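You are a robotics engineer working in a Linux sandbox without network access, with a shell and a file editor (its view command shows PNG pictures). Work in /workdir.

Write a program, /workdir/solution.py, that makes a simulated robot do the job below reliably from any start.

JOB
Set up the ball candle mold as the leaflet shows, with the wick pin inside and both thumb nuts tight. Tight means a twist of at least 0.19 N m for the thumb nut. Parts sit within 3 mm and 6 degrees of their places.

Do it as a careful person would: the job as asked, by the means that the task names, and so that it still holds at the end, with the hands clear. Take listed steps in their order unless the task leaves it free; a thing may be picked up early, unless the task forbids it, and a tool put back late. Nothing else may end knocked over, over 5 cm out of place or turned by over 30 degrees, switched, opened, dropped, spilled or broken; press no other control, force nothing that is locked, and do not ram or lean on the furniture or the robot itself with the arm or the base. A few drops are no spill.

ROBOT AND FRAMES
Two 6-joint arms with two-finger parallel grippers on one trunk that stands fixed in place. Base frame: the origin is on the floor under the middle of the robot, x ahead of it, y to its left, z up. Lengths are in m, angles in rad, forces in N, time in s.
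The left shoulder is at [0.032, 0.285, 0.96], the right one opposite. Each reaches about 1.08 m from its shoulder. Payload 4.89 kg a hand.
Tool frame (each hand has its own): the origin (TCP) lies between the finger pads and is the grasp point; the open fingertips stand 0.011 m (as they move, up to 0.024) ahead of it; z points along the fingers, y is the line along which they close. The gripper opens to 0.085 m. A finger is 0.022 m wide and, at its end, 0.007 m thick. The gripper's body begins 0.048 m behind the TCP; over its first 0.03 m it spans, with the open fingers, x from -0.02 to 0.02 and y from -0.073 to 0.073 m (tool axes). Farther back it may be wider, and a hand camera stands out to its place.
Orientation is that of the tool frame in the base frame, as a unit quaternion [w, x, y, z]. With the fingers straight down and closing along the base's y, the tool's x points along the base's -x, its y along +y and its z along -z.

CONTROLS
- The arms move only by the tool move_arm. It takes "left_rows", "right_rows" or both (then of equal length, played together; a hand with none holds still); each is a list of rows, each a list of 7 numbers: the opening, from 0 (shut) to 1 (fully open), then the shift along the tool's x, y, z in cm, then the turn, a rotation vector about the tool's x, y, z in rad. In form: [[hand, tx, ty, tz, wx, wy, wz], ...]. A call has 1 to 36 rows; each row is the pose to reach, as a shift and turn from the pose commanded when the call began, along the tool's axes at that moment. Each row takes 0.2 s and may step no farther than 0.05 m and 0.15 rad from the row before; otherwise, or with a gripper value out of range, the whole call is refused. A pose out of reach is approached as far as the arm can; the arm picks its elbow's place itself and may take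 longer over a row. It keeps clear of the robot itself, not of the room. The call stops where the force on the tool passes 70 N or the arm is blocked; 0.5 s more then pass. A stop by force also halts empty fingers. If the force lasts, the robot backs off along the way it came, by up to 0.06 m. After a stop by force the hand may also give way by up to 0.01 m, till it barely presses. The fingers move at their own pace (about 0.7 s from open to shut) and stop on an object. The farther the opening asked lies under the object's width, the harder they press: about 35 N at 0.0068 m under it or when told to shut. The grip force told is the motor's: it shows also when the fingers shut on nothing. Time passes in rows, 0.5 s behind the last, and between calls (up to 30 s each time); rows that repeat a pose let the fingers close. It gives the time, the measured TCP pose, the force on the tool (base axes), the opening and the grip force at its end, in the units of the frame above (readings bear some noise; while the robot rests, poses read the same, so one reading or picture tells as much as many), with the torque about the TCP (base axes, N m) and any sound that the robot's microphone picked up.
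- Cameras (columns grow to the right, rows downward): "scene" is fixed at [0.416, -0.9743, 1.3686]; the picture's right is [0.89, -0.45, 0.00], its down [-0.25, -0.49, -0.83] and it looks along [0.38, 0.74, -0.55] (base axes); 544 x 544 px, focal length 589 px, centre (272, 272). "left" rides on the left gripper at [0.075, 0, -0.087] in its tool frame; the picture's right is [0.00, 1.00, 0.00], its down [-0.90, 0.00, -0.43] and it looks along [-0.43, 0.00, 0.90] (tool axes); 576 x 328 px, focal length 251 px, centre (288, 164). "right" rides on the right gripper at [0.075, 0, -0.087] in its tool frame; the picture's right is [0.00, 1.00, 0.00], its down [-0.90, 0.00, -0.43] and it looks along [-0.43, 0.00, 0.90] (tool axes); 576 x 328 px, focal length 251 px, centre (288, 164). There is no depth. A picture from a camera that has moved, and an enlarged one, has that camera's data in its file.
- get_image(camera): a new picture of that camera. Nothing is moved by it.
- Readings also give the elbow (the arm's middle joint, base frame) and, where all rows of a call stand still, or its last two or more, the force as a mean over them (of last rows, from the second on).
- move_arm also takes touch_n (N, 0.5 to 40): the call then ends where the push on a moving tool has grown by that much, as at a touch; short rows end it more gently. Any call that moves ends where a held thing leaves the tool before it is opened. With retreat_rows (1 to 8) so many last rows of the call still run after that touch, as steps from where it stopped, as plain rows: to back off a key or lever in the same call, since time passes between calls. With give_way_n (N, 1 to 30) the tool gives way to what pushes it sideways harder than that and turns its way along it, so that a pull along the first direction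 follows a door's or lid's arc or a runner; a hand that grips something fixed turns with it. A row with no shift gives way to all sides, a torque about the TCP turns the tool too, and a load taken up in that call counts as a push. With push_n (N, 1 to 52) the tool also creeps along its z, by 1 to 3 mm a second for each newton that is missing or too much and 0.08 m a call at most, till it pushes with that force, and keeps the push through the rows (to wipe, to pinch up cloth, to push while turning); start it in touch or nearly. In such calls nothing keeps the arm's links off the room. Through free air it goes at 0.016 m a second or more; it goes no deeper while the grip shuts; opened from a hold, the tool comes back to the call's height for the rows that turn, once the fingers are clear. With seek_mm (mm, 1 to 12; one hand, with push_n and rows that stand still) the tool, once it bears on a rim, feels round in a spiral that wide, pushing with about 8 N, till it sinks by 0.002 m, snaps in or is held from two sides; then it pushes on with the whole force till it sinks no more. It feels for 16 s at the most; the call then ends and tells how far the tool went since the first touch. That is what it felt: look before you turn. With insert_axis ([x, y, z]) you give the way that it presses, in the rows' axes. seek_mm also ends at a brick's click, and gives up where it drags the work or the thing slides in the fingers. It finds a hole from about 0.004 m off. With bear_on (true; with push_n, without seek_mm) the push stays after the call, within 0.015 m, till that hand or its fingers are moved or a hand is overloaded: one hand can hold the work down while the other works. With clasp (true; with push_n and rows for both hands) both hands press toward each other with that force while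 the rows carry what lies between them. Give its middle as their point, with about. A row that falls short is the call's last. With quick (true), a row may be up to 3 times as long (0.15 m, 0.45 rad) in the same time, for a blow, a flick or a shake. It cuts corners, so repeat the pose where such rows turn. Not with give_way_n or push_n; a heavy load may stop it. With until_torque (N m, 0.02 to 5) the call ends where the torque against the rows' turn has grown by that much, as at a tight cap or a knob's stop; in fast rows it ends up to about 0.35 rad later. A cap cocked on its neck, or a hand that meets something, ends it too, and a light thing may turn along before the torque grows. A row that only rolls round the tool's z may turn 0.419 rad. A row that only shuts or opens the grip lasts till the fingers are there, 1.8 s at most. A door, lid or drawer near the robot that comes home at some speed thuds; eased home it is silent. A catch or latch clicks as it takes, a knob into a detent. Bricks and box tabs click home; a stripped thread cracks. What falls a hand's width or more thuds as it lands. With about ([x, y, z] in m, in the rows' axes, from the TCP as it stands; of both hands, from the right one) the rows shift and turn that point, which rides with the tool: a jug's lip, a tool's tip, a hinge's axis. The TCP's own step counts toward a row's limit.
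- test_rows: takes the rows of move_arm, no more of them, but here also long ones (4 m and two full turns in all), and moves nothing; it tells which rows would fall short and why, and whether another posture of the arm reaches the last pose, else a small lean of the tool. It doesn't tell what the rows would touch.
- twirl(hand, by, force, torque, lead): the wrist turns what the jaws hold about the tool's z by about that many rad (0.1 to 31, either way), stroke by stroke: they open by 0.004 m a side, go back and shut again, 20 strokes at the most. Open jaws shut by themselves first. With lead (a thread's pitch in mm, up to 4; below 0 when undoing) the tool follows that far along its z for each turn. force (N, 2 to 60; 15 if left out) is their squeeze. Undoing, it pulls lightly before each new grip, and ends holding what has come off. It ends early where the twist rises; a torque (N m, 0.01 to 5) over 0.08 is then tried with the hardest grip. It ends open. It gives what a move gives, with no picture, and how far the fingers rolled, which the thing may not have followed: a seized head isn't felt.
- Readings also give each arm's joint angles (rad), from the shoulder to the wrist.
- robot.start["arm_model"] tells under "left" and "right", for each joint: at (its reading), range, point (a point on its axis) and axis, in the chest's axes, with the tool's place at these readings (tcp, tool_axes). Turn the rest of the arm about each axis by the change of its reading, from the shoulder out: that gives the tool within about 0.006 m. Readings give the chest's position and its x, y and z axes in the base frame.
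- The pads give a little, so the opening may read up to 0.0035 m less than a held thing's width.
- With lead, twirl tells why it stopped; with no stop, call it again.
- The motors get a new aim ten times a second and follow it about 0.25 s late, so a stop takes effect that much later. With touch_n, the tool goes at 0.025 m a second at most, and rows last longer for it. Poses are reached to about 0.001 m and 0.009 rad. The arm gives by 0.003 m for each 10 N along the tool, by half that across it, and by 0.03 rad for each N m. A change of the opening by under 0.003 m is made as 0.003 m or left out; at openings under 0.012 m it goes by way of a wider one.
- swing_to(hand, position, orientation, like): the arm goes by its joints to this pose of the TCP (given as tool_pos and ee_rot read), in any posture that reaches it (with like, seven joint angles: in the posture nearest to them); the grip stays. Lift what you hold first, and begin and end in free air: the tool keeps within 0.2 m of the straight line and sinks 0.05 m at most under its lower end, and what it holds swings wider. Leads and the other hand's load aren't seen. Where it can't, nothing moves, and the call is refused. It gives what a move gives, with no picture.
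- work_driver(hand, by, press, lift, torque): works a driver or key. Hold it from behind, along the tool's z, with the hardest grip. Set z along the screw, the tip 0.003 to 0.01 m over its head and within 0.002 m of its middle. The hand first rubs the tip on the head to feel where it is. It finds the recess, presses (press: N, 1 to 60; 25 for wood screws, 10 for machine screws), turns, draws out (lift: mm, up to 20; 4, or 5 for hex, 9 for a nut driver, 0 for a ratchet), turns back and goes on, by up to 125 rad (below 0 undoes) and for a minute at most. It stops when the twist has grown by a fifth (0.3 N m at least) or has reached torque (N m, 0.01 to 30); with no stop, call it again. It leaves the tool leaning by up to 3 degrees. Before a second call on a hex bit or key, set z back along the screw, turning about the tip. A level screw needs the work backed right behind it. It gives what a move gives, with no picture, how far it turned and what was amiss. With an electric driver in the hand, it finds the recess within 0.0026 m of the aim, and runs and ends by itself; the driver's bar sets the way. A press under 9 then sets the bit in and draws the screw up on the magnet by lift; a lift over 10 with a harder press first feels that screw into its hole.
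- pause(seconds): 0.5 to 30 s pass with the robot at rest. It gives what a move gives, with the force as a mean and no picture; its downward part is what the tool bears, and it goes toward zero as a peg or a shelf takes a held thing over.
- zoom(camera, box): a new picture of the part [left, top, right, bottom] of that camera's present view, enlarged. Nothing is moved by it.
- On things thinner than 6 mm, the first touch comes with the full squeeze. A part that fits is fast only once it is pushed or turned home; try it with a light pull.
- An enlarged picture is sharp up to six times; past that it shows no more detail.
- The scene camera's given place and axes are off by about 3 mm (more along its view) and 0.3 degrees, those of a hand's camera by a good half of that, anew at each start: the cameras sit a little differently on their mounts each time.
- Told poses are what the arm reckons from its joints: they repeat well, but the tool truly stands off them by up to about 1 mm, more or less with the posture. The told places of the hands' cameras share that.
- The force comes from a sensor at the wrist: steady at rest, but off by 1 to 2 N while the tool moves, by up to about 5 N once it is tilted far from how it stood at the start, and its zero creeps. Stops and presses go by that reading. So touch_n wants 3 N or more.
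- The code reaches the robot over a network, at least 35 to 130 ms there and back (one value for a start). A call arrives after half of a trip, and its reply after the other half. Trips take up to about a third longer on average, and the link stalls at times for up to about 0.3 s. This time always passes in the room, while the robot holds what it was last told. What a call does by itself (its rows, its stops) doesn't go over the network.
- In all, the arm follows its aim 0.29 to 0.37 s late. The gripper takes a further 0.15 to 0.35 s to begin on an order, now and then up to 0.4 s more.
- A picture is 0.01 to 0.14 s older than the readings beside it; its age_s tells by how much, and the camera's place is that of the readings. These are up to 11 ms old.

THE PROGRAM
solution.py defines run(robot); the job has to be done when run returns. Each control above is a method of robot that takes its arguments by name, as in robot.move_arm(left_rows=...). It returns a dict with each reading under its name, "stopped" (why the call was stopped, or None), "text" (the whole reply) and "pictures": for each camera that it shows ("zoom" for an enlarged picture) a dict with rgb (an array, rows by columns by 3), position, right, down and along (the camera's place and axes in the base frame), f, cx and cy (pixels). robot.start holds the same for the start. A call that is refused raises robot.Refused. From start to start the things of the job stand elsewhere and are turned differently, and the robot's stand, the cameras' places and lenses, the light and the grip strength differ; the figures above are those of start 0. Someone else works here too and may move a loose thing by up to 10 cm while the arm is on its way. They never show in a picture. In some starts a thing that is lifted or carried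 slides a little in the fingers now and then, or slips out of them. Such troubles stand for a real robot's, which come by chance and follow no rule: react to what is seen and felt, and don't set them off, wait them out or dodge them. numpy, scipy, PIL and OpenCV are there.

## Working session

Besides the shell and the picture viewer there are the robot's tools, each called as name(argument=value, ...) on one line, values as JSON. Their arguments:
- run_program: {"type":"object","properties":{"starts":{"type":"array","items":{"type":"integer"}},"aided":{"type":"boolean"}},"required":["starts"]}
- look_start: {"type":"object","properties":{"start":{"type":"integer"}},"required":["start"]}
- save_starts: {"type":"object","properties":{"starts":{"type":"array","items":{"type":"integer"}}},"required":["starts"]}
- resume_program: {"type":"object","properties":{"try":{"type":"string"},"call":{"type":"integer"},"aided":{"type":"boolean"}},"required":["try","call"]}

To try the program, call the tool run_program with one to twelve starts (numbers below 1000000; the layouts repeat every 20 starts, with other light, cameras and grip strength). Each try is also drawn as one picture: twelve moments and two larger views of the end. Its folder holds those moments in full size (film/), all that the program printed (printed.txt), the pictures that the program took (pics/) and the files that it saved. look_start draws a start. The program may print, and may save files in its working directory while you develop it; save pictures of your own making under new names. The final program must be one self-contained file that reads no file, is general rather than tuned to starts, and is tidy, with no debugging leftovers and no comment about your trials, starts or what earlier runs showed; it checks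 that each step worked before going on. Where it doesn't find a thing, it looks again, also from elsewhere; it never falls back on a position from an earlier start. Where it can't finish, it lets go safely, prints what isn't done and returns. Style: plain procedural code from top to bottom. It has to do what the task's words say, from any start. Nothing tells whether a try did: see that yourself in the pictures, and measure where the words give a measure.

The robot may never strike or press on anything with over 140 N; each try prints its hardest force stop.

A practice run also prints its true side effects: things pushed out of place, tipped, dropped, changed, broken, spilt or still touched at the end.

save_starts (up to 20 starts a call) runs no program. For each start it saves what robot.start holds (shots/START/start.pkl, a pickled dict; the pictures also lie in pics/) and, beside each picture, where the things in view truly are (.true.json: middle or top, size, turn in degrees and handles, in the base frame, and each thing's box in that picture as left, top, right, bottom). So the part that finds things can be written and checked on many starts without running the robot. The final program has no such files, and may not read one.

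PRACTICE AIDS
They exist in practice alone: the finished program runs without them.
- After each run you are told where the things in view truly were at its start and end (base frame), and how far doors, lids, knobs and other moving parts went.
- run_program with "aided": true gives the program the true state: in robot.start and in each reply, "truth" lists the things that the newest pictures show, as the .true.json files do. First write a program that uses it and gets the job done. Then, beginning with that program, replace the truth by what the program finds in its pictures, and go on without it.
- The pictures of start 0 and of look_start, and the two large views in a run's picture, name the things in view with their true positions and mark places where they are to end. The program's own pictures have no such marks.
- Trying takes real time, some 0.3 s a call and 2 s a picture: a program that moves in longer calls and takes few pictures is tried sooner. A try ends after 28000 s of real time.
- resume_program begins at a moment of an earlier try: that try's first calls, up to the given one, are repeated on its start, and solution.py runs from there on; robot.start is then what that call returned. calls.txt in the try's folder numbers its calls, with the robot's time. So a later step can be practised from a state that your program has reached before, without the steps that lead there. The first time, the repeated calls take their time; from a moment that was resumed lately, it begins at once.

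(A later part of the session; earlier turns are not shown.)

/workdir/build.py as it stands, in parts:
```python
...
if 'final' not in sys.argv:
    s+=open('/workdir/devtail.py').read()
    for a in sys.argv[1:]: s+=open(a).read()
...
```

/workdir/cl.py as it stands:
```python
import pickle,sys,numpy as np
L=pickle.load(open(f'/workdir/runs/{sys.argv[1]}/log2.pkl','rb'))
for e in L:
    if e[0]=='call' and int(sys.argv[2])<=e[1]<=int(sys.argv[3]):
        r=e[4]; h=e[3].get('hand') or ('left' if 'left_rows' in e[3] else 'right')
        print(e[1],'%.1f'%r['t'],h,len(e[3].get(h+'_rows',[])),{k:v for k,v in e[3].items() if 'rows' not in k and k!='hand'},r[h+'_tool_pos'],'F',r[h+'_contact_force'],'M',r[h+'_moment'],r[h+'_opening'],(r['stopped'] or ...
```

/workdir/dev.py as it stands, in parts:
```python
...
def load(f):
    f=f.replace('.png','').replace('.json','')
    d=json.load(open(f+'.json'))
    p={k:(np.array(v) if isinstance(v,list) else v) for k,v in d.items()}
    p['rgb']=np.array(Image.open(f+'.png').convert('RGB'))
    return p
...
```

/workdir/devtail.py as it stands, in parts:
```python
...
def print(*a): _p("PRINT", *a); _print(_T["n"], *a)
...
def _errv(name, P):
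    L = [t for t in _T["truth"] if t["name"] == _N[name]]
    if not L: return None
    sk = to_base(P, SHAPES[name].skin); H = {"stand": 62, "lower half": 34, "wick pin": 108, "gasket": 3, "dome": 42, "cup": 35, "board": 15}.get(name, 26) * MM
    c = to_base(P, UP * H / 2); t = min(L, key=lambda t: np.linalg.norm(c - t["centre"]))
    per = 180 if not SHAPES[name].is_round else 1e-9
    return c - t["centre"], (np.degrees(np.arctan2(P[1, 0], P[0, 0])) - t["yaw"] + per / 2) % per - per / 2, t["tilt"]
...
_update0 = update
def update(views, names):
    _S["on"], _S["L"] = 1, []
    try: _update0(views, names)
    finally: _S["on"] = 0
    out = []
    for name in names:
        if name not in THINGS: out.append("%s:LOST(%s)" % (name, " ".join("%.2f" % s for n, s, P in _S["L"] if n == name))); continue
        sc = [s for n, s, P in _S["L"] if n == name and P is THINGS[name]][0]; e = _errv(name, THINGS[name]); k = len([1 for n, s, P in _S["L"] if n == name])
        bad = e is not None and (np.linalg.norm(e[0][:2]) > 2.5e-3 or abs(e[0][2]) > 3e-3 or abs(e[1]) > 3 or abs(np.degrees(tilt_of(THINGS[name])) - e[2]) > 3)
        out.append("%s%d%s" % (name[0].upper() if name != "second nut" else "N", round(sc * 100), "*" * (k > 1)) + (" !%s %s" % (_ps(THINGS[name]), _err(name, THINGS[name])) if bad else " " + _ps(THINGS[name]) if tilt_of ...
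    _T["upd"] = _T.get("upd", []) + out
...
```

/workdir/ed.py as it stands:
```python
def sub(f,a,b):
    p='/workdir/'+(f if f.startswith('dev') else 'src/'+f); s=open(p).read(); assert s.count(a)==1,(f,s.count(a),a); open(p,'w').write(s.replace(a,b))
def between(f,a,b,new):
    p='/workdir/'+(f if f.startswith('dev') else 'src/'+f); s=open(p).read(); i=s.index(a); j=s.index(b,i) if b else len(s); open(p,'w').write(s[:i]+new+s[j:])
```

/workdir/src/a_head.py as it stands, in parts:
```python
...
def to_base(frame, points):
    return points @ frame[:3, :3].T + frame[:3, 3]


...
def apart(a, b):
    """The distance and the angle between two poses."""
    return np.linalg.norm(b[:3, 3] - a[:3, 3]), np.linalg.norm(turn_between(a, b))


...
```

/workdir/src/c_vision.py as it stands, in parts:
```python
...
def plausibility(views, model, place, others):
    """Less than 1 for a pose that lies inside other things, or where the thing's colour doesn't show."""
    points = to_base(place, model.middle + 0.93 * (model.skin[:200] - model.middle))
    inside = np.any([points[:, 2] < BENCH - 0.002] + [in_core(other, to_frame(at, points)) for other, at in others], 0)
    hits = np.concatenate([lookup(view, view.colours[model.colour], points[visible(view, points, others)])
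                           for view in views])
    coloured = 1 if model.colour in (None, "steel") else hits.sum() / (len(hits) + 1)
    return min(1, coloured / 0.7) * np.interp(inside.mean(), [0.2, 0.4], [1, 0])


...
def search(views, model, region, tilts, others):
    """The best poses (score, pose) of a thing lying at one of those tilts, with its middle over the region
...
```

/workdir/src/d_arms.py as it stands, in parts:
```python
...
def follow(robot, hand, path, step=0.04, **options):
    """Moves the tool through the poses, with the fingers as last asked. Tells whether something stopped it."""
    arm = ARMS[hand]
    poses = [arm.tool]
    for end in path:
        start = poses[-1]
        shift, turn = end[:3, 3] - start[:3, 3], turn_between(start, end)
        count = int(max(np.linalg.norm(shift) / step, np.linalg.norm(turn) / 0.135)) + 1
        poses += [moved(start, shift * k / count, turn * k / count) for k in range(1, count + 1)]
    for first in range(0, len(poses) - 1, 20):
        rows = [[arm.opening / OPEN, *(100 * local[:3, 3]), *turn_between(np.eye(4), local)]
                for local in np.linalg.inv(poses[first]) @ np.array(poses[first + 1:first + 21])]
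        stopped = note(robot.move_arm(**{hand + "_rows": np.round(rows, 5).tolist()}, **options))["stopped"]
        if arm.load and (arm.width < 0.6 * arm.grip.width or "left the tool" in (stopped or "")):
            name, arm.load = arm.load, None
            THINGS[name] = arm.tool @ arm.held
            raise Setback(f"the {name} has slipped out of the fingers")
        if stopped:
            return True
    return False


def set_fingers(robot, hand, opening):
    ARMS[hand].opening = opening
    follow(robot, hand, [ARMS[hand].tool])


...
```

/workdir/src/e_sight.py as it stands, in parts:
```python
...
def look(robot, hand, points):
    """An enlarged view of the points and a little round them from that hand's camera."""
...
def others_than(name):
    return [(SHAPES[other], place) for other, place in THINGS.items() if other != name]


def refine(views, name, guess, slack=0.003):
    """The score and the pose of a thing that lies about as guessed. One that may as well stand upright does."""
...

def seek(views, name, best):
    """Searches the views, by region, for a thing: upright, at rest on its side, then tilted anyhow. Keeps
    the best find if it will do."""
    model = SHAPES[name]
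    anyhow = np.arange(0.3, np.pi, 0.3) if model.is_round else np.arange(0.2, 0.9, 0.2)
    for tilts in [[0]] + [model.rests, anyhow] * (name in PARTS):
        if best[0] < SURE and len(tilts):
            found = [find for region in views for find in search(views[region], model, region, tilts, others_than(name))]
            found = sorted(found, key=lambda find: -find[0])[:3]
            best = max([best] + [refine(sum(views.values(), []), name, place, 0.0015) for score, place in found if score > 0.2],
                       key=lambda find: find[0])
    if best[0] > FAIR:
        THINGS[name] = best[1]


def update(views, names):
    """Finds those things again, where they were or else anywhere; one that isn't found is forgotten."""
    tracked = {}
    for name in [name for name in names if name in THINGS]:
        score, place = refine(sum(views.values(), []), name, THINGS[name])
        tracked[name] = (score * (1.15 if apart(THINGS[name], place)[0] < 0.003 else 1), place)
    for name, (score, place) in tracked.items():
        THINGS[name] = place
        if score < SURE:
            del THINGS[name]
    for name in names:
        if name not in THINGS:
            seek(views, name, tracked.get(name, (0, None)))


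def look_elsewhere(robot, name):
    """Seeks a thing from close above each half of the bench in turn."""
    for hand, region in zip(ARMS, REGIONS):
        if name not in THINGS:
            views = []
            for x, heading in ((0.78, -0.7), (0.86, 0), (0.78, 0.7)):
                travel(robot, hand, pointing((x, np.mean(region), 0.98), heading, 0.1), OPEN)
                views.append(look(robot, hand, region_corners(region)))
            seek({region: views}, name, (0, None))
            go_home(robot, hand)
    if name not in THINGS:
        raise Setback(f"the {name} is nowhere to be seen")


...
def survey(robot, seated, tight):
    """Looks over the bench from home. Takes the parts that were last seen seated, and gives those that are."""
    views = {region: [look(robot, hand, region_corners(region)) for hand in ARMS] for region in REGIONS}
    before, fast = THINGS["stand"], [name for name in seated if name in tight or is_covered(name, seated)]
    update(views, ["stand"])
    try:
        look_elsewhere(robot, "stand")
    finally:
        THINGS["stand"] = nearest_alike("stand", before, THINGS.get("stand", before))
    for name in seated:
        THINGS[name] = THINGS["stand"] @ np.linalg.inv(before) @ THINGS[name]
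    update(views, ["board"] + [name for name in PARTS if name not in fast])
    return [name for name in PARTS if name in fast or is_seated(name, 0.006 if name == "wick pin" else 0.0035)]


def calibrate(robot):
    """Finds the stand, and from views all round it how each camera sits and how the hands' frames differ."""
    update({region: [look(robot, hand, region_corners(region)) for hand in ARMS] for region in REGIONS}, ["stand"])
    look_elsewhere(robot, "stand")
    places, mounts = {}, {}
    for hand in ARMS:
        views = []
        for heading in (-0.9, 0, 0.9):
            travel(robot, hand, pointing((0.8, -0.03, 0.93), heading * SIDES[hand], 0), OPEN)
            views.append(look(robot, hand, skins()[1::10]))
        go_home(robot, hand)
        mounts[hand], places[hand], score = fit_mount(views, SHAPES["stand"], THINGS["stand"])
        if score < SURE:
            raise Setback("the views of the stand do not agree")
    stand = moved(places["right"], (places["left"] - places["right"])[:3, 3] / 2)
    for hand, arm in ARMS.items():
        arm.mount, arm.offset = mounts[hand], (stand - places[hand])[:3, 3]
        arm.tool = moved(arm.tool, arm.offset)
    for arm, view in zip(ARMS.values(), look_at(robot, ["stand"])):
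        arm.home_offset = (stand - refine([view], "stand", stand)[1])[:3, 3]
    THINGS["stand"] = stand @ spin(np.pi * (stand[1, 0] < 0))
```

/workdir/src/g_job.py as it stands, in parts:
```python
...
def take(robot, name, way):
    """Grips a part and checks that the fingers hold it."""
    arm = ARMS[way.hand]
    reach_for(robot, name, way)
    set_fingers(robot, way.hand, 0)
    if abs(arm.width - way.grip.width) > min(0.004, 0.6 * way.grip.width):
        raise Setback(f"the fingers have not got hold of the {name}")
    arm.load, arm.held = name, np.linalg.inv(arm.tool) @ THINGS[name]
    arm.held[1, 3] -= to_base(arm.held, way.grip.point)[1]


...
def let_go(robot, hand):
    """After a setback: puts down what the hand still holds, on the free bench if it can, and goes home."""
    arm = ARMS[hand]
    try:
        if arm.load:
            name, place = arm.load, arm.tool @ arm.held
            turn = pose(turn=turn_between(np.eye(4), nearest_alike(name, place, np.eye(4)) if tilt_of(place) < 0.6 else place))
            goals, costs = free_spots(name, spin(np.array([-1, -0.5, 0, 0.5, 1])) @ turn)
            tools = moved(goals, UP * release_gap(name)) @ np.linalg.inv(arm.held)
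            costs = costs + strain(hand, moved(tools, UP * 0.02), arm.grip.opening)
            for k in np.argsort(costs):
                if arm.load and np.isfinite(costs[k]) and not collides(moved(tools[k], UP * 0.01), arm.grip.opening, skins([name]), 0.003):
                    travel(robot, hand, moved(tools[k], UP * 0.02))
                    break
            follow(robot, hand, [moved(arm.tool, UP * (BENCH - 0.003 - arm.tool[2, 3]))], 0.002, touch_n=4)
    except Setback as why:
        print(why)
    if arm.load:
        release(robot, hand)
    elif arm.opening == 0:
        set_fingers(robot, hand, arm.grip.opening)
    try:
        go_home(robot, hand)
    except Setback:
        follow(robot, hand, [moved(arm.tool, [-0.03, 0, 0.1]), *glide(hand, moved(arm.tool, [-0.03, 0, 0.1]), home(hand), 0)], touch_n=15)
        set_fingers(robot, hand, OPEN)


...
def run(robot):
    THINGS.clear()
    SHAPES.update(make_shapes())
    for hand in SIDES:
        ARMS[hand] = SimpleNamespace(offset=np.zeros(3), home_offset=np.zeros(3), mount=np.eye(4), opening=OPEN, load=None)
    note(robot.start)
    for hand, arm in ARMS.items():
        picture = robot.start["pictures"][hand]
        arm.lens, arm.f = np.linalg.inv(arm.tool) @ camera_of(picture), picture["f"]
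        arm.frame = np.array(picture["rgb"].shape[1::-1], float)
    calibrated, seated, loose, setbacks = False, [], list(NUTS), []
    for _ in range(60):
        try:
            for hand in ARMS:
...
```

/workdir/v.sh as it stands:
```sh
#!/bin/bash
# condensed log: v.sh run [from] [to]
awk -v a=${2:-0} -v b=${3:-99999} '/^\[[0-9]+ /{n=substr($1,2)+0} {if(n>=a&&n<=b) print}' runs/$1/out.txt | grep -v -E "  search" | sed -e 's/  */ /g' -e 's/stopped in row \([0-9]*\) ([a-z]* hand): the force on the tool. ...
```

View /workdir/pics/a.png

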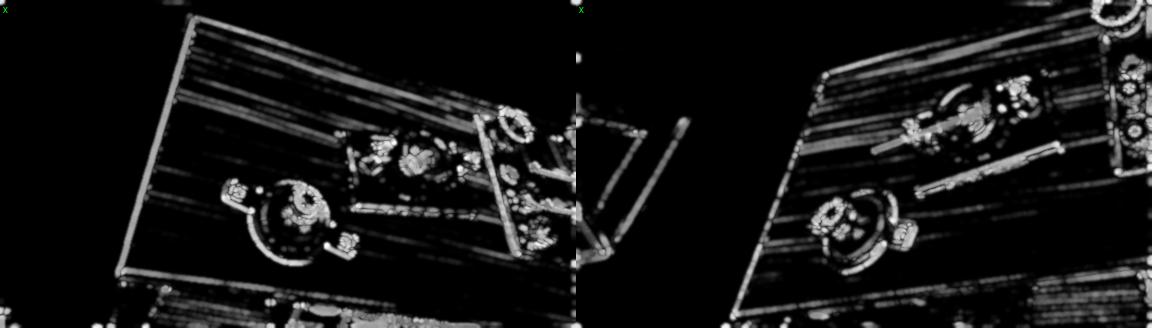

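```bash
cd /workdir && python - <<'E'
from ed import *
between('e_sight.py','def seek(','def look_elsewhere','''def confirm(robot, name, guess):
    """The score and the pose of a thing that may lie about as guessed, from enlarged views of that place."""
    return refine([look(robot, hand, to_base(guess, SHAPES[name].skin[:100])) for hand in ARMS], name, guess)


def seek(robot, views, name, best=(0, None)):
    """Searches the views, by region, for a thing: upright, at rest on its side, then tilted anyhow. Keeps
    the best find if it will do; the stand may be half hidden by parts not yet found."""
    model = SHAPES[name]
    anyhow = np.arange(0.3, np.pi, 0.3) if model.is_round else np.arange(0.2, 0.9, 0.2)
    for tilts in [[0]] + [model.rests, anyhow] * (name in PARTS):
        if best[0] < SURE and len(tilts):
            found = [find for region in views for find in search(views[region], model, region, tilts, others_than(name))]
            for score, place in sorted(found, key=lambda find: -find[0])[:3]:
                if best[0] < SURE and score > 0.2:
                    best = max(best, confirm(robot, name, place), key=lambda find: find[0])
    if best[0] > (0.7 if name == "stand" else 1) * FAIR:
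        THINGS[name] = best[1]


def update(robot, views, names):
    """Finds those things again, where they were or else anywhere; one that isn't found is forgotten."""
    tracked = {}
    for name in [name for name in names if name in THINGS]:
        score, place = refine(sum(views.values(), []), name, THINGS[name])
        if score < SURE:
            score, place = confirm(robot, name, THINGS[name])
        tracked[name] = (score * (1.2 if apart(THINGS[name], place)[0] < 0.003 else 1), place)
    for name, (score, place) in tracked.items():
        THINGS[name] = place
        if score < SURE:
            del THINGS[name]
    for name in names:
        if name not in THINGS:
            seek(robot, views, name, tracked.get(name, (0, None)))


''')
sub('e_sight.py','seek({region: views}, name, (0, None))','seek(robot, {region: views}, name)')
sub('e_sight.py','update(views, ["stand"])','update(robot, views, ["stand"])')
sub('e_sight.py','update(views, ["board"]','update(robot, views, ["board"]')
sub('e_sight.py','    update({region:','    update(robot, {region:')
sub('c_vision.py','min(1, coloured / 0.7)','min(1, coloured / (0.35 if model.colour == "teal" else 0.7))')
sub('d_arms.py','arm.width < 0.6 * arm.grip.width or','arm.width < arm.opening + 0.0015 or')
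sub('g_job.py','set_fingers(robot, way.hand, 0)','set_fingers(robot, way.hand, max(0, way.grip.width - 0.011))')
sub('g_job.py','elif arm.opening == 0:','elif arm.grip and arm.opening < arm.grip.width:')
sub('g_job.py','opening=OPEN, load=None)','opening=OPEN,\n                                     load=None, grip=None)')
sub('devtail.py','''def update(views, names):''','''def update(robot, views, names):''')
sub('devtail.py','_update0(views, names)','_update0(robot, views, names)')
sub('devtail.py','''per = 180 if not SHAPES[name].is_round else 1e-9''','''per = 1e-9 if SHAPES[name].is_round else 90 if name == "board" else 180''')
sub('devtail.py','''"*" * (k > 1))''','''"*" * (k - 1))''')
E
python build.py
```

```text
1348 lines
```

run_program(starts=[0,2,7,11], aided=true)

```text
start 0: the program ran to its end; ended at 1030 s after 496 calls; force stops 0; side effects: none; picture: runs/016_start0/film.png
truly, at the start (base frame, m): mold stand middle [0.839, -0.018, 0.771], turned -83.0 degrees; lower mold half middle [0.77, 0.153, 0.757], turned -82.0 degrees; wick pin middle [0.874, -0.172, 0.799], turned -90.0 degrees; red gasket middle [0.866, -0.25, 0.755], turned 0.0 degrees; domed mold half middle [0.89, 0.155, 0.761], turned -91.0 degrees; yellow pouring cup middle [0.926, -0.172, 0.762], turned -90.0 degrees; thumb nut middle [0.833, -0.172, 0.758], turned -90.0 degrees; thumb nut middle [0.791, -0.171, 0.758], turned -90.0 degrees; wick bar middle [0.628, 0.314, 0.746], turned 0.0 degrees; wick bar middle [0.628, 0.361, 0.746], turned 0.0 degrees; wick bar middle [0.628, 0.408, 0.746], turned 0.0 degrees; wick bar middle [0.628, 0.455, 0.746], turned 0.0 degrees; parts board middle [0.866, -0.22, 0.748], turned -90.0 degrees
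truly, at the end (base frame, m): mold stand middle [0.841, -0.028, 0.771], turned -82.0 degrees; lower mold half middle [0.841, -0.029, 0.771], turned -81.0 degrees; wick pin middle [0.842, -0.029, 0.811], turned 52.0 degrees; red gasket middle [0.841, -0.029, 0.79], turned 99.0 degrees; domed mold half middle [0.841, -0.029, 0.812], turned -81.0 degrees; yellow pouring cup middle [0.84, -0.028, 0.843], turned -85.0 degrees; thumb nut middle [0.849, -0.082, 0.808], turned -61.0 degrees; thumb nut middle [0.833, 0.026, 0.808], turned -104.0 degrees; wick bar middle [0.628, 0.314, 0.746], turned 0.0 degrees; wick bar middle [0.628, 0.361, 0.746], turned 0.0 degrees; parts board middle [0.866, -0.22, 0.748], turned -90.0 degrees; wick bar middle [0.628, 0.408, 0.746], turned 0.0 degrees; wick bar middle [0.628, 0.455, 0.746], turned 0.0 degrees; leaflet middle [0.869, -0.527, 0.873], turned -94.0 degrees; red wick stopper middle [0.683, 0.525, 0.746], turned -90.0 degrees; red wick stopper middle [0.733, 0.525, 0.746], turned -90.0 degrees
97 Setback: the wick pin has slipped out of the fingers
238 Setback: the first nut has slipped out of the fingers
260 Setback: the first nut has slipped out of the fingers
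343 Setback: the stand is not where it was
496 The mold is set up.
real 1364s

start 2: the program ran to its end; ended at 929 s after 444 calls; force stops 0; side effects: none; picture: runs/016_start2/film.png
truly, at the start (base frame, m): mold stand middle [0.852, -0.015, 0.771], turned -97.0 degrees; lower mold half middle [0.784, 0.157, 0.757], turned -86.0 degrees; wick pin middle [0.885, -0.157, 0.799], turned -90.0 degrees; red gasket middle [0.877, -0.235, 0.755], turned 0.0 degrees; domed mold half middle [0.911, 0.159, 0.761], turned -100.0 degrees; yellow pouring cup middle [0.937, -0.157, 0.762], turned -90.0 degrees; thumb nut middle [0.844, -0.157, 0.758], turned -90.0 degrees; thumb nut middle [0.802, -0.157, 0.758], turned -90.0 degrees; wick bar middle [0.628, 0.314, 0.746], turned 0.0 degrees; wick bar middle [0.628, 0.361, 0.746], turned 0.0 degrees; wick bar middle [0.628, 0.408, 0.746], turned 0.0 degrees; parts board middle [0.877, -0.206, 0.748], turned -90.0 degrees; wick bar middle [0.628, 0.455, 0.746], turned 0.0 degrees; leaflet middle [0.844, -0.516, 0.873], turned -89.0 degrees
truly, at the end (base frame, m): mold stand middle [0.791, -0.044, 0.771], turned -48.0 degrees; lower mold half middle [0.79, -0.044, 0.771], turned -48.0 degrees; wick pin middle [0.791, -0.044, 0.811], turned -33.0 degrees; red gasket middle [0.79, -0.044, 0.79], turned 132.0 degrees; domed mold half middle [0.791, -0.044, 0.812], turned -48.0 degrees; yellow pouring cup middle [0.791, -0.044, 0.843], turned -85.0 degrees; thumb nut middle [0.828, -0.085, 0.808], turned -149.0 degrees; thumb nut middle [0.754, -0.004, 0.808], turned -21.0 degrees; wick bar middle [0.628, 0.314, 0.746], turned 0.0 degrees; wick bar middle [0.628, 0.361, 0.746], turned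 0.0 degrees; wick bar middle [0.628, 0.408, 0.746], turned 0.0 degrees; parts board middle [0.877, -0.206, 0.748], turned -90.0 degrees; wick bar middle [0.628, 0.455, 0.746], turned 0.0 degrees; leaflet middle [0.844, -0.516, 0.873], turned -89.0 degrees; red wick stopper middle [0.683, 0.525, 0.746], turned -90.0 degrees; red wick stopper middle [0.733, 0.525, 0.746], turned -90.0 degrees
246 Setback: the stand is not where it was
247 the hand has not arrived
289 Setback: the hand is held back
290 the hand is held back
444 The mold is set up.
real 1277s

start 7: the program ran to its end; ended at 237 s after 114 calls; force stops 0; side effects: none; picture: runs/016_start7/film.png
truly, at the start (base frame, m): mold stand middle [0.89, -0.031, 0.771], turned -118.0 degrees; lower mold half middle [0.777, 0.163, 0.757], turned -93.0 degrees; wick pin middle [0.86, -0.165, 0.799], turned -90.0 degrees; red gasket middle [0.852, -0.243, 0.755], turned 0.0 degrees; domed mold half middle [0.909, 0.151, 0.761], turned -108.0 degrees; yellow pouring cup middle [0.912, -0.165, 0.762], turned -90.0 degrees; thumb nut middle [0.819, -0.165, 0.758], turned -90.0 degrees; thumb nut middle [0.777, -0.165, 0.758], turned -90.0 degrees; wick bar middle [0.628, 0.314, 0.746], turned 0.0 degrees; wick bar middle [0.628, 0.361, 0.746], turned 0.0 degrees; wick bar middle [0.628, 0.408, 0.746], turned 0.0 degrees; wick bar middle [0.628, 0.455, 0.746], turned 0.0 degrees; red wick stopper middle [0.683, 0.525, 0.746], turned -90.0 degrees; red wick stopper middle [0.733, 0.525, 0.746], turned -90.0 degrees; parts board middle [0.852, -0.213, 0.748], turned -90.0 degrees; leaflet middle [0.862, -0.519, 0.873], turned -92.0 degrees
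truly, at the end (base frame, m): mold stand middle [0.89, -0.031, 0.771], turned -118.0 degrees; lower mold half middle [0.777, 0.163, 0.757], turned -93.0 degrees; wick pin middle [0.86, -0.165, 0.799], turned -90.0 degrees; red gasket middle [0.852, -0.243, 0.755], turned 0.0 degrees; domed mold half middle [0.909, 0.151, 0.761], turned -108.0 degrees; yellow pouring cup middle [0.912, -0.165, 0.762], turned -90.0 degrees; thumb nut middle [0.819, -0.165, 0.758], turned -90.0 degrees; thumb nut middle [0.777, -0.165, 0.758], turned -90.0 degrees; wick bar middle [0.628, 0.314, 0.746], turned 0.0 degrees; wick bar middle [0.628, 0.361, 0.746], turned 0.0 degrees; parts board middle [0.852, -0.213, 0.748], turned -90.0 degrees; wick bar middle [0.628, 0.408, 0.746], turned 0.0 degrees; wick bar middle [0.628, 0.455, 0.746], turned 0.0 degrees; leaflet middle [0.862, -0.519, 0.873], turned -92.0 degrees; red wick stopper middle [0.683, 0.525, 0.746], turned -90.0 degrees; red wick stopper middle [0.733, 0.525, 0.746], turned -90.0 degrees
70 Setback: there is no way to take the lower half
78 Setback: there is no way to take the lower half
90 Setback: there is no way to take the lower half
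96 Setback: there is no way to take the lower half
104 Setback: there is no way to take the lower half
114 Setback: there is no way to take the lower half
114 Not done: placing the lower half, placing the wick pin, placing the gasket, placing the dome, placing the first nut, placing the second nut, placing the cup, tightening the first nut, tightening the second nut
real 353s

start 11: the program ran to its end; ended at 485 s after 363 calls; force stops 0; side effects: none; picture: runs/016_start11/film.png
truly, at the start (base frame, m): mold stand middle [0.89, -0.037, 0.771], turned -121.0 degrees; lower mold half middle [0.767, 0.144, 0.757], turned -93.0 degrees; wick pin middle [0.884, -0.174, 0.799], turned -87.0 degrees; red gasket middle [0.88, -0.253, 0.755], turned 3.0 degrees; domed mold half middle [0.922, 0.142, 0.761], turned -86.0 degrees; yellow pouring cup middle [0.936, -0.172, 0.762], turned -87.0 degrees; thumb nut middle [0.843, -0.176, 0.758], turned -87.0 degrees; thumb nut middle [0.801, -0.178, 0.758], turned -87.0 degrees; wick bar middle [0.628, 0.314, 0.746], turned 0.0 degrees; wick bar middle [0.628, 0.361, 0.746], turned 0.0 degrees; wick bar middle [0.628, 0.408, 0.746], turned 0.0 degrees; wick bar middle [0.628, 0.455, 0.746], turned 0.0 degrees; leaflet middle [0.847, -0.534, 0.873], turned -91.0 degrees; parts board middle [0.878, -0.223, 0.748], turned -87.0 degrees; red wick stopper middle [0.683, 0.525, 0.746], turned -90.0 degrees; red wick stopper middle [0.733, 0.525, 0.746], turned -90.0 degrees
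truly, at the end (base frame, m): mold stand middle [0.844, -0.034, 0.771], turned -107.0 degrees; lower mold half middle [0.844, -0.033, 0.771], turned -107.0 degrees; wick pin middle [0.844, -0.034, 0.811], turned -55.0 degrees; red gasket middle [0.844, -0.033, 0.79], turned 73.0 degrees; domed mold half middle [0.844, -0.034, 0.812], turned -107.0 degrees; yellow pouring cup middle [0.936, -0.172, 0.762], turned -87.0 degrees; thumb nut middle [0.843, -0.176, 0.758], turned -87.0 degrees; thumb nut middle [0.749, -0.004, 0.753], turned -66.0 degrees; wick bar middle [0.628, 0.314, 0.746], turned 0.0 degrees; wick bar middle [0.628, 0.361, 0.746], turned 0.0 degrees; wick bar middle [0.628, 0.408, 0.746], turned 0.0 degrees; parts board middle [0.878, -0.223, 0.748], turned -87.0 degrees; wick bar middle [0.628, 0.455, 0.746], turned 0.0 degrees; leaflet middle [0.847, -0.534, 0.873], turned -91.0 degrees; red wick stopper middle [0.683, 0.525, 0.746], turned -90.0 degrees; red wick stopper middle [0.733, 0.525, 0.746], turned -90.0 degrees
229 Setback: the dome is not where it was
330 Setback: the first nut lies badly in the hand
343 Setback: there is no way to bring the stand within reach
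347 Setback: there is no way to bring the stand within reach
351 Setback: there is no way to bring the stand within reach
355 Setback: there is no way to bring the stand within reach
359 Setback: there is no way to bring the stand within reach
363 Setback: there is no way to bring the stand within reach
363 Not done: placing the first nut, placing the second nut, placing the cup, tightening the first nut, tightening the second nut
real 581s
```

```bash
cd /workdir && ./v.sh 016_start0 90 500 | grep -v -E "TOOK|RELEASED|refine (gasket|dome)" | cut -c1-200
```

```text
[93 122] refine wick pin 0.66 (875 -171 745.1 y-0 t0) err [0.7 0.6 0.1] y-0 T0
[97 132] move_arm right F [0.9, -0.8, -0.3] M [0.13, 0.12, 0.01] w 0.0 touch 9
[97 132] PRINT Setback: the wick pin has slipped out of the fingers
[114 140] SURVEY l 27s S66 B76 L54 W47***** !(916 -101 746.9 y16 t61) err [-1.7 2.7 1. ] y-0 T60 G68 D66 F66 N57 C63
[114 140] PLAN wick pin left 2.65 [ 0. 0. 65.] tool (875 -49 799.3 y149 t142) end (841 -1 840.5 y-98 t156) 0s
[118 175] refine wick pin 0.58 (917 -102 745.0 y16 t60) err [-0.4 1. 0. ] y-0 T60
[124 182] refine wick pin 0.55 (917 -102 745.3 y16 t61) err [-0.1 0.9 -0.2] y0 T60
[132 197] held 0.53 (838 -16 771.9 y113 t1) mv [-0.9 0.9 0.1] 1 err [-0.5 0.1 0.9] y-0 T0 S60 [-0.2 0.5 -0. ] y0 L66 [-0.1 1.2 -0.1] y-0
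[135 203] move_arm left F [0.6, -1.6, -0.3] M [0.12, 0.13, -0.03] w 0.0033 touch 13
[137 203] held 0.57 (840 -15 758.2 y113 t1) mv [ 0.3 0.7 -0.2] 1 err [0.2 0.2 0.2] y-0 T1 S61 [-0.2 0.5 -0. ] y0 L66 [0.1 1. 0.1] y-0
[144 211] SURVEY lw 2s S65 B75 L54 W51 G67 D66 F64 N58 C64
[144 211] PLAN gasket right 0.94 [54. 0. 1.5] tool (915 -250 774.7 y180 t165) end (832 32 814.0 y-83 t165) 0s
[161 244] held 0.54 (839 -18 875.1 y98 t5) mv [ 0. -0.9 -4.5] 5 err [-0.3 0.2 -0.4] y-0 T4 S56 [-0.3 1.3 -0. ] y0
[164 246] held 0.52 (839 -17 880.4 y97 t1) mv [ 0.1 -0.1 -0. ] 0 err [ 0.6 0.1 -0.1] y0 T0 S54 [-0.3 1.3 -0. ] y0
[170 252] held 0.55 (838 -17 813.2 y97 t0) mv [-0.2 0.2 0.1] 0 err [ 0.5 0.3 -0.3] y0 T0 S46 [-0.4 1. 0. ] y0
[175 258] held 0.53 (839 -17 792.1 y97 t0) mv [ 0.2 -0.1 -0.2] 0 err [-0.1 0.1 0.6] y0 T1 S52 [-0. 1.1 0. ] y0
[185 267] SURVEY lwg 2s S68 B75 W61* G64 D66 F66 N61 C63
[185 267] PLAN dome left 0.20 [ 0. 0. 38.] tool (888 158 795.4 y149 t173) end (836 -16 846.8 y157 t173) 0s
[202 295] held 0.58 (839 -17 875.2 y97 t0) mv [0.7 1. 0.3] 0 err [ 0. 0.4 -0.8] y0 T0 S61 [-0.4 0.4 -0. ] y0
[207 301] held 0.64 (839 -17 807.4 y97 t0) mv [-0.1 0.2 -0.2] 0 err [-0.3 0.5 -0.6] y-0 T0 S59 [-0.5 0.6 -0. ] y0
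[211 308] move_arm left F [0.1, -0.5, 1.3] M [0.08, 0.05, 0.05] w 0.0231 touch 14
[213 308] held 0.61 (839 -17 790.8 y97 t0) mv [ 0.1 -0.1 -0.1] 0 err [-0.4 0.6 -0.2] y0 T0 S61 [-0.5 0.6 -0. ] y0
[228 316] SURVEY lwgd 25s S68 B76 W39**** D64 F65 N58 C63
[228 316] PLAN first nut right 1.13 [ 0. 0. 21.] tool (792 -171 784.3 y-166 t180) end (831 37 840.4 y-143 t180) 0s
[231 347] refine first nut 0.60 (792 -171 745.2 y-1 t0) err [ 0.6 -0. 0.2] y0 T0
[236 352] refine first nut 0.63 (791 -171 745.6 y-1 t0) err [ 0.3 -0.1 0.6] y-0 T0
[238 356] move_arm right F [0.1, -0.3, -0.4] M [0.05, -0.01, 0.02] w 0.0144 stopped in row 8 (right hand): the held thing left the tool; the commanded 
[238 356] PRINT Setback: the first nut has slipped out of the fingers
[248 362] SURVEY lwgd 2s S69 B75 F67** N60 C63
[248 362] PLAN first nut right 1.17 [ 0. 0. 21.] tool (792 -172 784.3 y165 t180) end (832 37 840.4 y-143 t180) 0s
[251 369] refine first nut 0.63 (792 -171 745.2 y2 t0) err [0.1 0.5 0.2] y0 T0
[258 376] refine first nut 0.62 (792 -172 745.1 y1 t0) err [0.2 0.3 0.1] y-0 T0
[260 380] move_arm right F [0.0, -0.9, -0.4] M [0.12, 0.03, 0.0] w 0.0141 stopped in row 7 (right hand): the held thing left the tool; the commanded 
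[260 380] PRINT Setback: the first nut has slipped out of the fingers
[270 386] SURVEY lwgd 2s S71 B76 F68** N59 C64
[270 386] PLAN first nut right 1.18 [ 0. 0. 21.] tool (792 -172 784.4 y-151 t180) end (832 37 840.4 y-143 t180) 0s
[273 393] refine first nut 0.61 (792 -171 745.2 y-1 t0) err [0.6 0.7 0.2] y0 T0
[278 398] refine first nut 0.62 (792 -171 745.0 y-0 t0) err [0.7 0.8 0. ] y0 T0
[286 414] held 0.67 (832 37 812.3 y7 t1) mv [-0. -0.2 -0.1] 0 err [-0.1 0.1 0.3] y-0 T1 S48 [-0.8 0.5 0. ] y0
[290 420] move_arm right F [-0.8, -1.3, 0.2] M [0.14, -0.1, 0.01] w 0.0243 touch 9
[291 424] move_arm right F [-0.4, 2.2, 3.4] M [0.0, 0.02, 0.05] w 0.0243 
[292 426] move_arm right F [0.4, -0.3, -0.4] M [0.07, 0.03, 0.01] w 0.0243 touch 6
[299 434] SURVEY lwgdf 1s S72 B75 F61 N59 C63
[299 434] PLAN second nut right 0.04 [ 0. 0. 21.] tool (834 -172 784.6 y-160 t180) end (846 -72 840.4 y-172 t180) 0s
[303 442] refine second nut 0.58 (834 -171 745.1 y-9 t0) err [-0.2 0.6 0.1] y0 T0
[309 447] refine second nut 0.63 (834 -172 745.5 y-9 t0) err [-0.4 0.4 0.5] y0 T0
[315 455] held 0.63 (846 -72 811.5 y-22 t0) mv [ 0.1 -0.4 -0.9] 0 err [ 0. -0.1 -0.5] y-0 T0 S51 [-0.8 0.6 -0. ] y-0
[317 459] move_arm right F [-0.1, -0.4, 0.9] M [0.05, 0.03, -0.01] w 0.024 touch 11
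[318 463] move_arm right F [-1.5, 1.3, 3.7] M [0.13, 0.06, 0.08] w 0.024 
[323 470] held 0.64 (846 -74 810.3 y-22 t1) mv [ 0.1 -0.5 -0.7] 1 err [-0.1 0.8 0.3] y0 T2 S36 [-0.6 3.6 0. ] y-1
[326 475] move_arm right F [-0.1, -0.8, 1.2] M [0.1, -0.03, 0.02] w 0.024 touch 10
[327 479] move_arm right F [0.5, 1.0, 3.9] M [0.13, -0.16, 0.04] w 0.024 
[332 486] held 0.64 (845 -74 811.7 y-23 t1) mv [ 0.1 -0.4 -0.2] 0 err [ 0. 0.6 -0.3] y-0 T1 S52 [0.4 0.8 0. ] y-0
[337 493] move_arm right F [-0.2, -0.5, 0.5] M [0.07, -0.03, 0.01] w 0.0237 touch 10
[338 497] move_arm right F [-6.0, -0.6, 2.3] M [0.13, 0.06, 0.08] w 0.0237 
[343 504] held (848 -78 816.7 y-23 t0) mv [0. 0. 0.] 0 err [1.1 0.6 0.7] y0 T3 S32 [-1.8 7. 0. ] y-0
[343 504] PRINT Setback: the stand is not where it was
[348 513] move_arm right F [0.0, -0.8, 0.0] M [0.06, 0.02, 0.03] w 0.024 touch 12
[355 521] SURVEY lwgdf 1s S63 B76 F60 N73 C62
[355 521] PLAN second nut right 0.02 [ 0. 0. 21.] tool (750 -66 779.3 y-176 t180) end (848 -82 840.4 y-172 t180) 0s
[359 528] refine second nut 0.59 (750 -66 740.1 y33 t0) err [0. 0.3 0.1] y-0 T0
[364 533] refine second nut 0.66 (750 -66 740.6 y33 t0) err [-0.3 0.1 0.6] y0 T0
[370 539] held 0.20/0.65 (846 -83 804.5 y37 t7) mv [-2.7 -1.3 -7.9] 7 err [0.5 0.7 0.4] y0 T6 S52 [-0.4 0.3 0. ] y0
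[373 541] held 0.63 (849 -83 812.0 y37 t0) mv [ 0. -0. 0.4] 0 err [0.6 0.4 0. ] y-0 T0 S54 [-0.3 0.3 0. ] y0
[375 544] move_arm right F [0.5, -0.9, 0.2] M [0.16, 0.03, 0.04] w 0.0249 touch 10
[376 549] move_arm right F [-1.7, 1.2, 2.9] M [-0.02, -0.04, 0.07] w 0.0249 
[377 551] move_arm right F [-0.2, 1.3, -0.9] M [-0.02, 0.08, 0.02] w 0.0243 touch 6
[384 559] SURVEY lwgdfn 1s S65 B75 F59 N55 C63
[384 559] PLAN first nut left 0.15 [ 0. 0. 21.] tool (833 27 840.4 y152 t180) end (833 27 840.4 y152 t180) 0s
[388 567] refine first nut 0.58 (833 27 801.2 y-115 t0) err [-0.4 1. 0.2] y0 T0
[393 572] refine first nut 0.65 (833 27 801.3 y-115 t0) err [-0.4 0.9 0.3] y-0 T0
[394 639] twirl left F [0.4, -0.1, -0.3] M [0.04, 0.04, 0.01] w 0.0372 17.994 
[395 704] twirl left F [0.3, -0.3, -0.1] M [0.06, 0.03, 0.02] w 0.036 15.882 
[396 732] twirl left F [-0.3, -0.1, -0.4] M [0.04, -0.04, 0.0] w 0.036 2.251 the twist at the wrist rose to the torque asked for 
[402 738] SURVEY lwgdfn 1s S62 B73 F62 N57 C63
[402 738] PLAN second nut right 0.03 [ 0. 0. 21.] tool (849 -82 840.4 y-145 t180) end (849 -82 840.4 y-145 t180) 0s
[406 745] refine second nut 0.54 (849 -82 801.1 y-82 t0) err [-0. 0.2 0.1] y0 T0
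[416 755] refine second nut 0.58 (849 -82 801.6 y-82 t0) err [-0.1 -0.2 0.6] y0 T0
[417 824] twirl right F [-0.2, -0.2, -0.9] M [0.01, -0.01, 0.01] w 0.0381 17.994 
[418 889] twirl right F [0.4, -0.4, -0.3] M [0.02, 0.07, 0.0] w 0.0381 16.406 
[419 914] twirl right F [0.1, -0.3, -0.4] M [0.01, 0.02, 0.0] w 0.0381 1.798 the twist at the wrist rose to the torque asked for 
[426 921] SURVEY lwgdfn 1s S66 B74 F63 N56 C63
[426 921] PLAN first nut left 0.15 [ 0. 0. 21.] tool (833 28 834.6 y153 t180) end (833 28 834.6 y153 t180) 0s
[430 929] refine first nut 0.54 (832 27 795.9 y-113 t0) err [-0.7 1.1 0.9] y-0 T0
[437 936] refine first nut 0.62 (832 27 796.2 y-112 t0) err [-0.8 1.2 1.2] y0 T0
[438 949] twirl left F [-0.2, 0.1, -0.3] M [0.0, -0.02, 0.02] w 0.0372 0.14 the twist at the wrist rose to the torque asked for 
[444 956] SURVEY lwgdfn 1s S67 B74 N58 C64
[444 956] PLAN second nut right 0.01 [ 0. 0. 21.] tool (849 -82 835.1 y-174 t180) end (849 -82 835.1 y-174 t180) 0s
[448 962] refine second nut 0.49 (849 -82 795.2 y-82 t0) err [ 0.2 -0.3 0.2] y0 T0
[453 968] refine second nut 0.60 (849 -82 795.5 y-81 t0) err [-0. -0.2 0.5] y-0 T0
[454 981] twirl right F [-0.1, 0.1, -0.8] M [-0.04, -0.01, -0.01] w 0.0363 0.0 the twist at the wrist rose to the torque asked for 
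[461 988] SURVEY lwgdfn 1s S68 B75 C64
[461 988] PLAN cup right 0.43 [ 0. 0. 30.] tool (922 -173 786.3 y-165 t156) end (835 -24 866.3 y-157 t156) 0s
[465 996] refine cup 0.73 (927 -172 745.3 y-15 t0) err [0.2 0.1 0.8] y-0 T0
[471 1002] refine cup 0.76 (927 -172 745.8 y-16 t0) err [-0.2 0. 1.3] y-0 T0
[479 1012] held 0.62 (839 -23 876.9 y-7 t1) mv [-0.9 -0.9 1.9] 2 err [ 0.2 -0. 0.4] y-0 T1 S61 [-0.4 0.4 -0. ] y0 D37 [-2. 3.2 2.6] y-1
[484 1016] held 0.59 (839 -26 839.4 y-7 t0) mv [ 0.4 0.1 -0.5] 0 err [ 0.3 0.1 -0.1] y-0 T0 S59 [-0.2 0.3 -0. ] y1 D54 [-0.1 0.8 0.1] y-1
[487 1022] move_arm right F [0.7, -1.8, 0.6] M [0.21, 0.07, 0.11] w 0.0456 touch 13
[489 1022] held 0.59 (840 -28 826.0 y-7 t0) mv [-0.4 -0.2 0.7] 0 err [0.3 0. 0.5] y0 T0 S58 [-0.1 0.3 -0. ] y1 D52 [-0.1 0.8 -0. ] y-0
[496 1030] SURVEY lwgdfnc 1s S70 B74 C74
[496 1030] PRINT The mold is set up.
```

```bash
cd /workdir && python cl.py 016_start0 289 292 10; python cl.py 016_start0 316 321 10;  python cl.py 016_start0 325 328 10; python cl.py 016_start0 336 339 10; python cl.py 016_start0 374 377 10; python - <<'E'
import pickle,numpy as np
np.set_printoptions(precision=3,suppress=True)
L=pickle.load(open('/workdir/runs/016_start0/log2.pkl','rb'))
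for e in L:
    if e[0]=='call' and e[1] in (291,318,327,338,376): print(e[1],e[3]['right_rows'][-1],e[4]['right_joint angles'])
    if e[0]=='call' and e[1] in (318,): print(e[4]['text'][:900])
E
```

```text
289 417.2 right 1 {} [0.8309, 0.0357, 0.8516] F [0.2, -0.7, -0.7] M [0.1, 0.03, 0.05] 0.0249 
290 419.6 right 10 {'touch_n': 4} [0.8316, 0.0362, 0.8413] F [-0.8, -1.3, 0.2] M [0.14, -0.1, 0.01] 0.0243 stopped in
291 423.7 right 17 {'push_n': 4} [0.8321, 0.0366, 0.8409] F [-0.4, 2.2, 3.4] M [0.0, 0.02, 0.05] 0.0243 
292 426.1 right 6 {'touch_n': 6} [0.8321, 0.0366, 0.8409] F [0.4, -0.3, -0.4] M [0.07, 0.03, 0.01] 0.0243 stopped in
316 456.3 right 1 {'touch_n': 8} [0.8444, -0.0725, 0.8519] F [0.5, -1.0, -0.6] M [0.14, 0.06, 0.01] 0.024 
317 459.1 right 11 {'touch_n': 4} [0.8454, -0.0733, 0.8411] F [-0.1, -0.4, 0.9] M [0.05, 0.03, -0.01] 0.024 stopped in
318 463.2 right 17 {'push_n': 4} [0.8457, -0.0733, 0.8407] F [-1.5, 1.3, 3.7] M [0.13, 0.06, 0.08] 0.024 
319 465.1 right 6 {'touch_n': 6} [0.8457, -0.0734, 0.8407] F [0.3, 2.1, -4.8] M [0.17, -0.05, 0.02] 0.024 
320 469.6 right 18 {} [0.8461, -0.074, 0.8531] F [0.1, -0.7, -1.1] M [0.1, 0.01, 0.01] 0.024 
321 470.5 right 1 {} [0.8458, -0.0739, 0.8505] F [0.4, -0.8, -0.9] M [0.12, 0.06, 0.02] 0.024 
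325 472.6 right 1 {'touch_n': 8} [0.8442, -0.0747, 0.8523] F [0.5, -0.9, -1.0] M [0.12, 0.08, 0.03] 0.024 
326 475.2 right 11 {'touch_n': 4} [0.8443, -0.0748, 0.8427] F [-0.1, -0.8, 1.2] M [0.1, -0.03, 0.02] 0.024 stopped in
327 479.3 right 17 {'push_n': 4} [0.8459, -0.0741, 0.843] F [0.5, 1.0, 3.9] M [0.13, -0.16, 0.04] 0.024 
328 481.2 right 6 {'touch_n': 6} [0.8452, -0.0748, 0.846] F [0.2, -0.7, -0.8] M [0.11, 0.02, 0.02] 0.024 
336 490.4 right 1 {} [0.8471, -0.0785, 0.8518] F [-0.1, -0.9, -0.9] M [0.12, -0.01, 0.01] 0.024 
337 493.0 right 10 {'touch_n': 4} [0.8465, -0.0787, 0.8418] F [-0.2, -0.5, 0.5] M [0.07, -0.03, 0.01] 0.0237 stopped in
338 497.1 right 17 {'push_n': 4} [0.8464, -0.0777, 0.8415] F [-6.0, -0.6, 2.3] M [0.13, 0.06, 0.08] 0.0237 
339 499.0 right 6 {'touch_n': 6} [0.8466, -0.0778, 0.8415] F [-3.6, 0.2, -4.3] M [0.15, 0.01, 0.07] 0.0237 
374 542.0 right 1 {'touch_n': 8} [0.847, -0.0829, 0.8593] F [0.0, -1.1, -0.3] M [0.15, 0.02, 0.03] 0.0249 
375 544.5 right 11 {'touch_n': 4} [0.8471, -0.0833, 0.8492] F [0.5, -0.9, 0.2] M [0.16, 0.03, 0.04] 0.0249 stopped in
376 548.6 right 17 {'push_n': 4} [0.8501, -0.0812, 0.8488] F [-1.7, 1.2, 2.9] M [-0.02, -0.04, 0.07] 0.0249 
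377 550.8 right 6 {'touch_n': 6} [0.8501, -0.0812, 0.8489] F [-0.2, 1.3, -0.9] M [-0.02, 0.08, 0.02] 0.0243 stopped in
291 [0.16471, -0.0379, -0.05237, 0.0002, -0.00939, 0.0148, 2.12493] [0.38, 1.203, 0.0, 0.445, 1.644, 1.559, 1.869]
318 [0.16471, -0.05757, -0.09273, 0.00028, -0.00926, 0.01221, 2.12494] [0.257, 1.042, 0.0, 0.764, 1.806, 1.562, 2.255]
t: 463.2
left_tool_pos: [0.6792, 0.2223, 1.0686]
left_ee_rot: [0.158, -0.028, 0.967, -0.196]
left_contact_force: [0.5, -1.2, 0.7]
left_moment: [0.21, 0.14, 0.04]
left_opening: 0.0849
left_gripper_force: 0.0
left_joint angles: [-0.049, 0.173, 0.0, 1.738, 2.239, 1.175, 0.077]
left_elbow: [0.1329, 0.417, 1.379]
right_tool_pos: [0.8457, -0.0733, 0.8407]
right_ee_rot: [-0.004, 0.841, 0.541, 0.002]
right_contact_force: [-1.5, 1.3, 3.7]
right_moment: [0.13, 0.06, 0.08]
right_opening: 0.024
right_gripper_force: 33.3
right_joint angles: [0.257, 1.042, 0.0, 0.764, 1.806, 1.562, 2.255]
right_elbow: [0.4128, -0.3199, 1.174]
right joints allow a turn about the tool's z of: [0.698, -5.236]
chest position: [-0.0002, -0.0001, 0.9602]
chest axes: [[1.0, 0.0, 0.0001], [0.0, 1.0, -0.0001], [-0.0001, 0.0001, 1.0]]
327 [0.16471, -0.08642, 0.04094, 0.00152, 0.01553, -0.0459, 2.12445] [0.262, 1.031, 0.0, 0.782, 1.827, 1.585, 2.264]
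338 [0.16471, -0.07993, -0.01726, -0.0003, 0.00291, -0.05093, 2.12439] [0.258, 1.03, 0.0, 0.791, 1.834, 1.585, 2.269]
376 [0.16471, -0.41117, 0.11408, 0.05178, 0.26417, -0.00482, 2.10851] [0.276, 1.127, 0.0, 0.557, 1.6, 1.667, 2.251]
```

```bash
cd /workdir && ./v.sh 016_start2 195 345 | grep -v -E "TOOK|RELEASED|refine (gasket|dome)" | cut -c1-180
```

```text
[196 273] move_arm left F [0.9, 0.1, 0.2] M [0.01, 0.07, -0.06] w 0.0239 touch 14
[198 273] held 0.52 (841 -21 791.6 y88 t1) mv [-0.3 0.2 -0.4] 1 err [-0.2 1.2 0.6] y-0 T0 S60 [0.6 0.3 0. ] y-1
[207 281] SURVEY lwgd 2s S67 B69 W47* D58 F64 N60 C70
[207 281] PLAN first nut right 1.66 [ 0. 0. 21.] tool (801 -156 785.9 y164 t180) end (842 34 840.4 y-152 t180) 0s
[211 290] refine first nut 0.49 (801 -156 746.3 y0 t0) err [-0.6 1.1 1.3] y-0 T0
[216 295] refine first nut 0.58 (801 -156 746.3 y2 t0) err [-0.7 1.2 1.3] y0 T0
[222 304] held 0.62 (842 35 812.0 y43 t1) mv [ 0.3 0.8 -0.6] 1 err [-0.6 0.3 0.9] y-0 T0 S57 [-0.5 0.2 0. ] y-0
[224 307] move_arm right F [0.1, 0.4, 0.1] M [-0.05, 0.03, 0.0] w 0.0239 touch 9
[225 311] move_arm right F [5.3, 1.9, 2.4] M [-0.01, 0.03, 0.04] w 0.0239 
[230 318] held 0.59 (842 35 809.2 y43 t2) mv [ 0.5 0.9 -1.7] 2 err [-0.5 0.5 0.2] y0 T3 S53 [-0.3 0.2 0. ] y-0
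[234 321] held 0.63 (842 38 812.1 y43 t0) mv [-0. 0.4 0.2] 1 err [-1. 0.1 0.1] y-0 T2 S50 [-0.5 0.5 0. ] y0
[240 329] move_arm right F [0.0, 0.3, 0.1] M [0.0, 0.02, 0.0] w 0.0236 touch 8
[241 333] move_arm right F [6.8, 1.1, 2.6] M [-0.05, -0.15, 0.04] w 0.0236 
[246 340] held (839 38 811.5 y43 t0) mv [0. 0. 0.] 0 err [-0.7 0. 3.5] y0 T3 S32 [-0.6 -2.3 -4. ] y-0
[246 340] PRINT Setback: the stand is not where it was
[247 343] PRINT the hand has not arrived
[278 352] SURVEY lwgd 16s S41**** !(795 -44 740.0 y-46 t0) err [1.9 2.8 0. ] y-0 T0 B69 F43******** N58 C71
[278 352] PLAN first nut left 0.01 [ 0. 0. 21.] tool (754 -7 840.6 y167 t180) end (757 -5 840.4 y164 t180) 0s
[282 376] refine first nut 0.51 (754 -7 803.0 y4 t0) err [-1. 1.2 2. ] y-0 T0
[287 381] refine first nut 0.56 (754 -7 801.8 y5 t0) err [-0.7 1.2 0.8] y-0 T0
[289 385] move_arm left F [-3.4, 3.0, 0.4] M [0.05, 0.07, 0.01] w 0.0239 touch 3
[289 385] PRINT Setback: the hand is held back
[290 386] move_arm left F [-4.8, 5.3, -2.7] M [0.01, 0.11, -0.01] w 0.0236 touch 3
[290 386] PRINT the hand is held back
[299 394] SURVEY lwgdf 1s S59 B71 F42* N59 C69
[299 394] PLAN second nut right 0.04 [ 0. 0. 21.] tool (843 -156 785.5 y-141 t180) end (828 -84 840.4 y178 t180) 0s
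[303 402] refine second nut 0.60 (844 -157 745.5 y-6 t0) err [-0.3 0.4 0.5] y0 T0
[311 410] refine second nut 0.66 (844 -156 745.7 y-6 t0) err [-0.3 0.6 0.7] y0 T0
[317 420] held 0.56 (828 -83 811.9 y-47 t0) mv [-0.8 0.7 -0.2] 0 err [-0.9 1.1 0.9] y-0 T0 S65 [-1. 0.3 0. ] y0
[319 424] move_arm right F [-0.2, 0.4, 0.4] M [-0.07, 0.01, 0.01] w 0.0248 touch 9
[320 428] move_arm right F [4.2, 0.7, 4.0] M [-0.04, -0.11, 0.03] w 0.0248 
[321 430] move_arm right F [2.9, 1.0, -1.0] M [-0.06, 0.04, 0.02] w 0.0248 touch 6
[331 441] SURVEY lwgdfn 1s S66 B72 F42* N59 C69
[331 441] PLAN first nut left 0.02 [ 0. 0. 21.] tool (753 -3 841.6 y154 t180) end (753 -3 841.6 y154 t180) 0s
[335 448] refine first nut 0.48 (753 -3 802.8 y6 t0) err [-0.8 0.7 1.8] y0 T0
[340 454] refine first nut 0.64 (754 -3 802.1 y6 t0) err [-0.5 0.6 1.1] y-0 T0
[341 521] twirl left F [0.1, 0.0, 0.3] M [0.01, 0.03, 0.0] w 0.038 17.994 
[342 585] twirl left F [0.4, -0.1, 0.2] M [0.05, 0.06, -0.01] w 0.038 16.057 
[343 620] twirl left F [0.2, -0.3, 0.2] M [0.06, 0.04, -0.01] w 0.0383 3.159 the twist at the wrist rose to the torque asked for 
```

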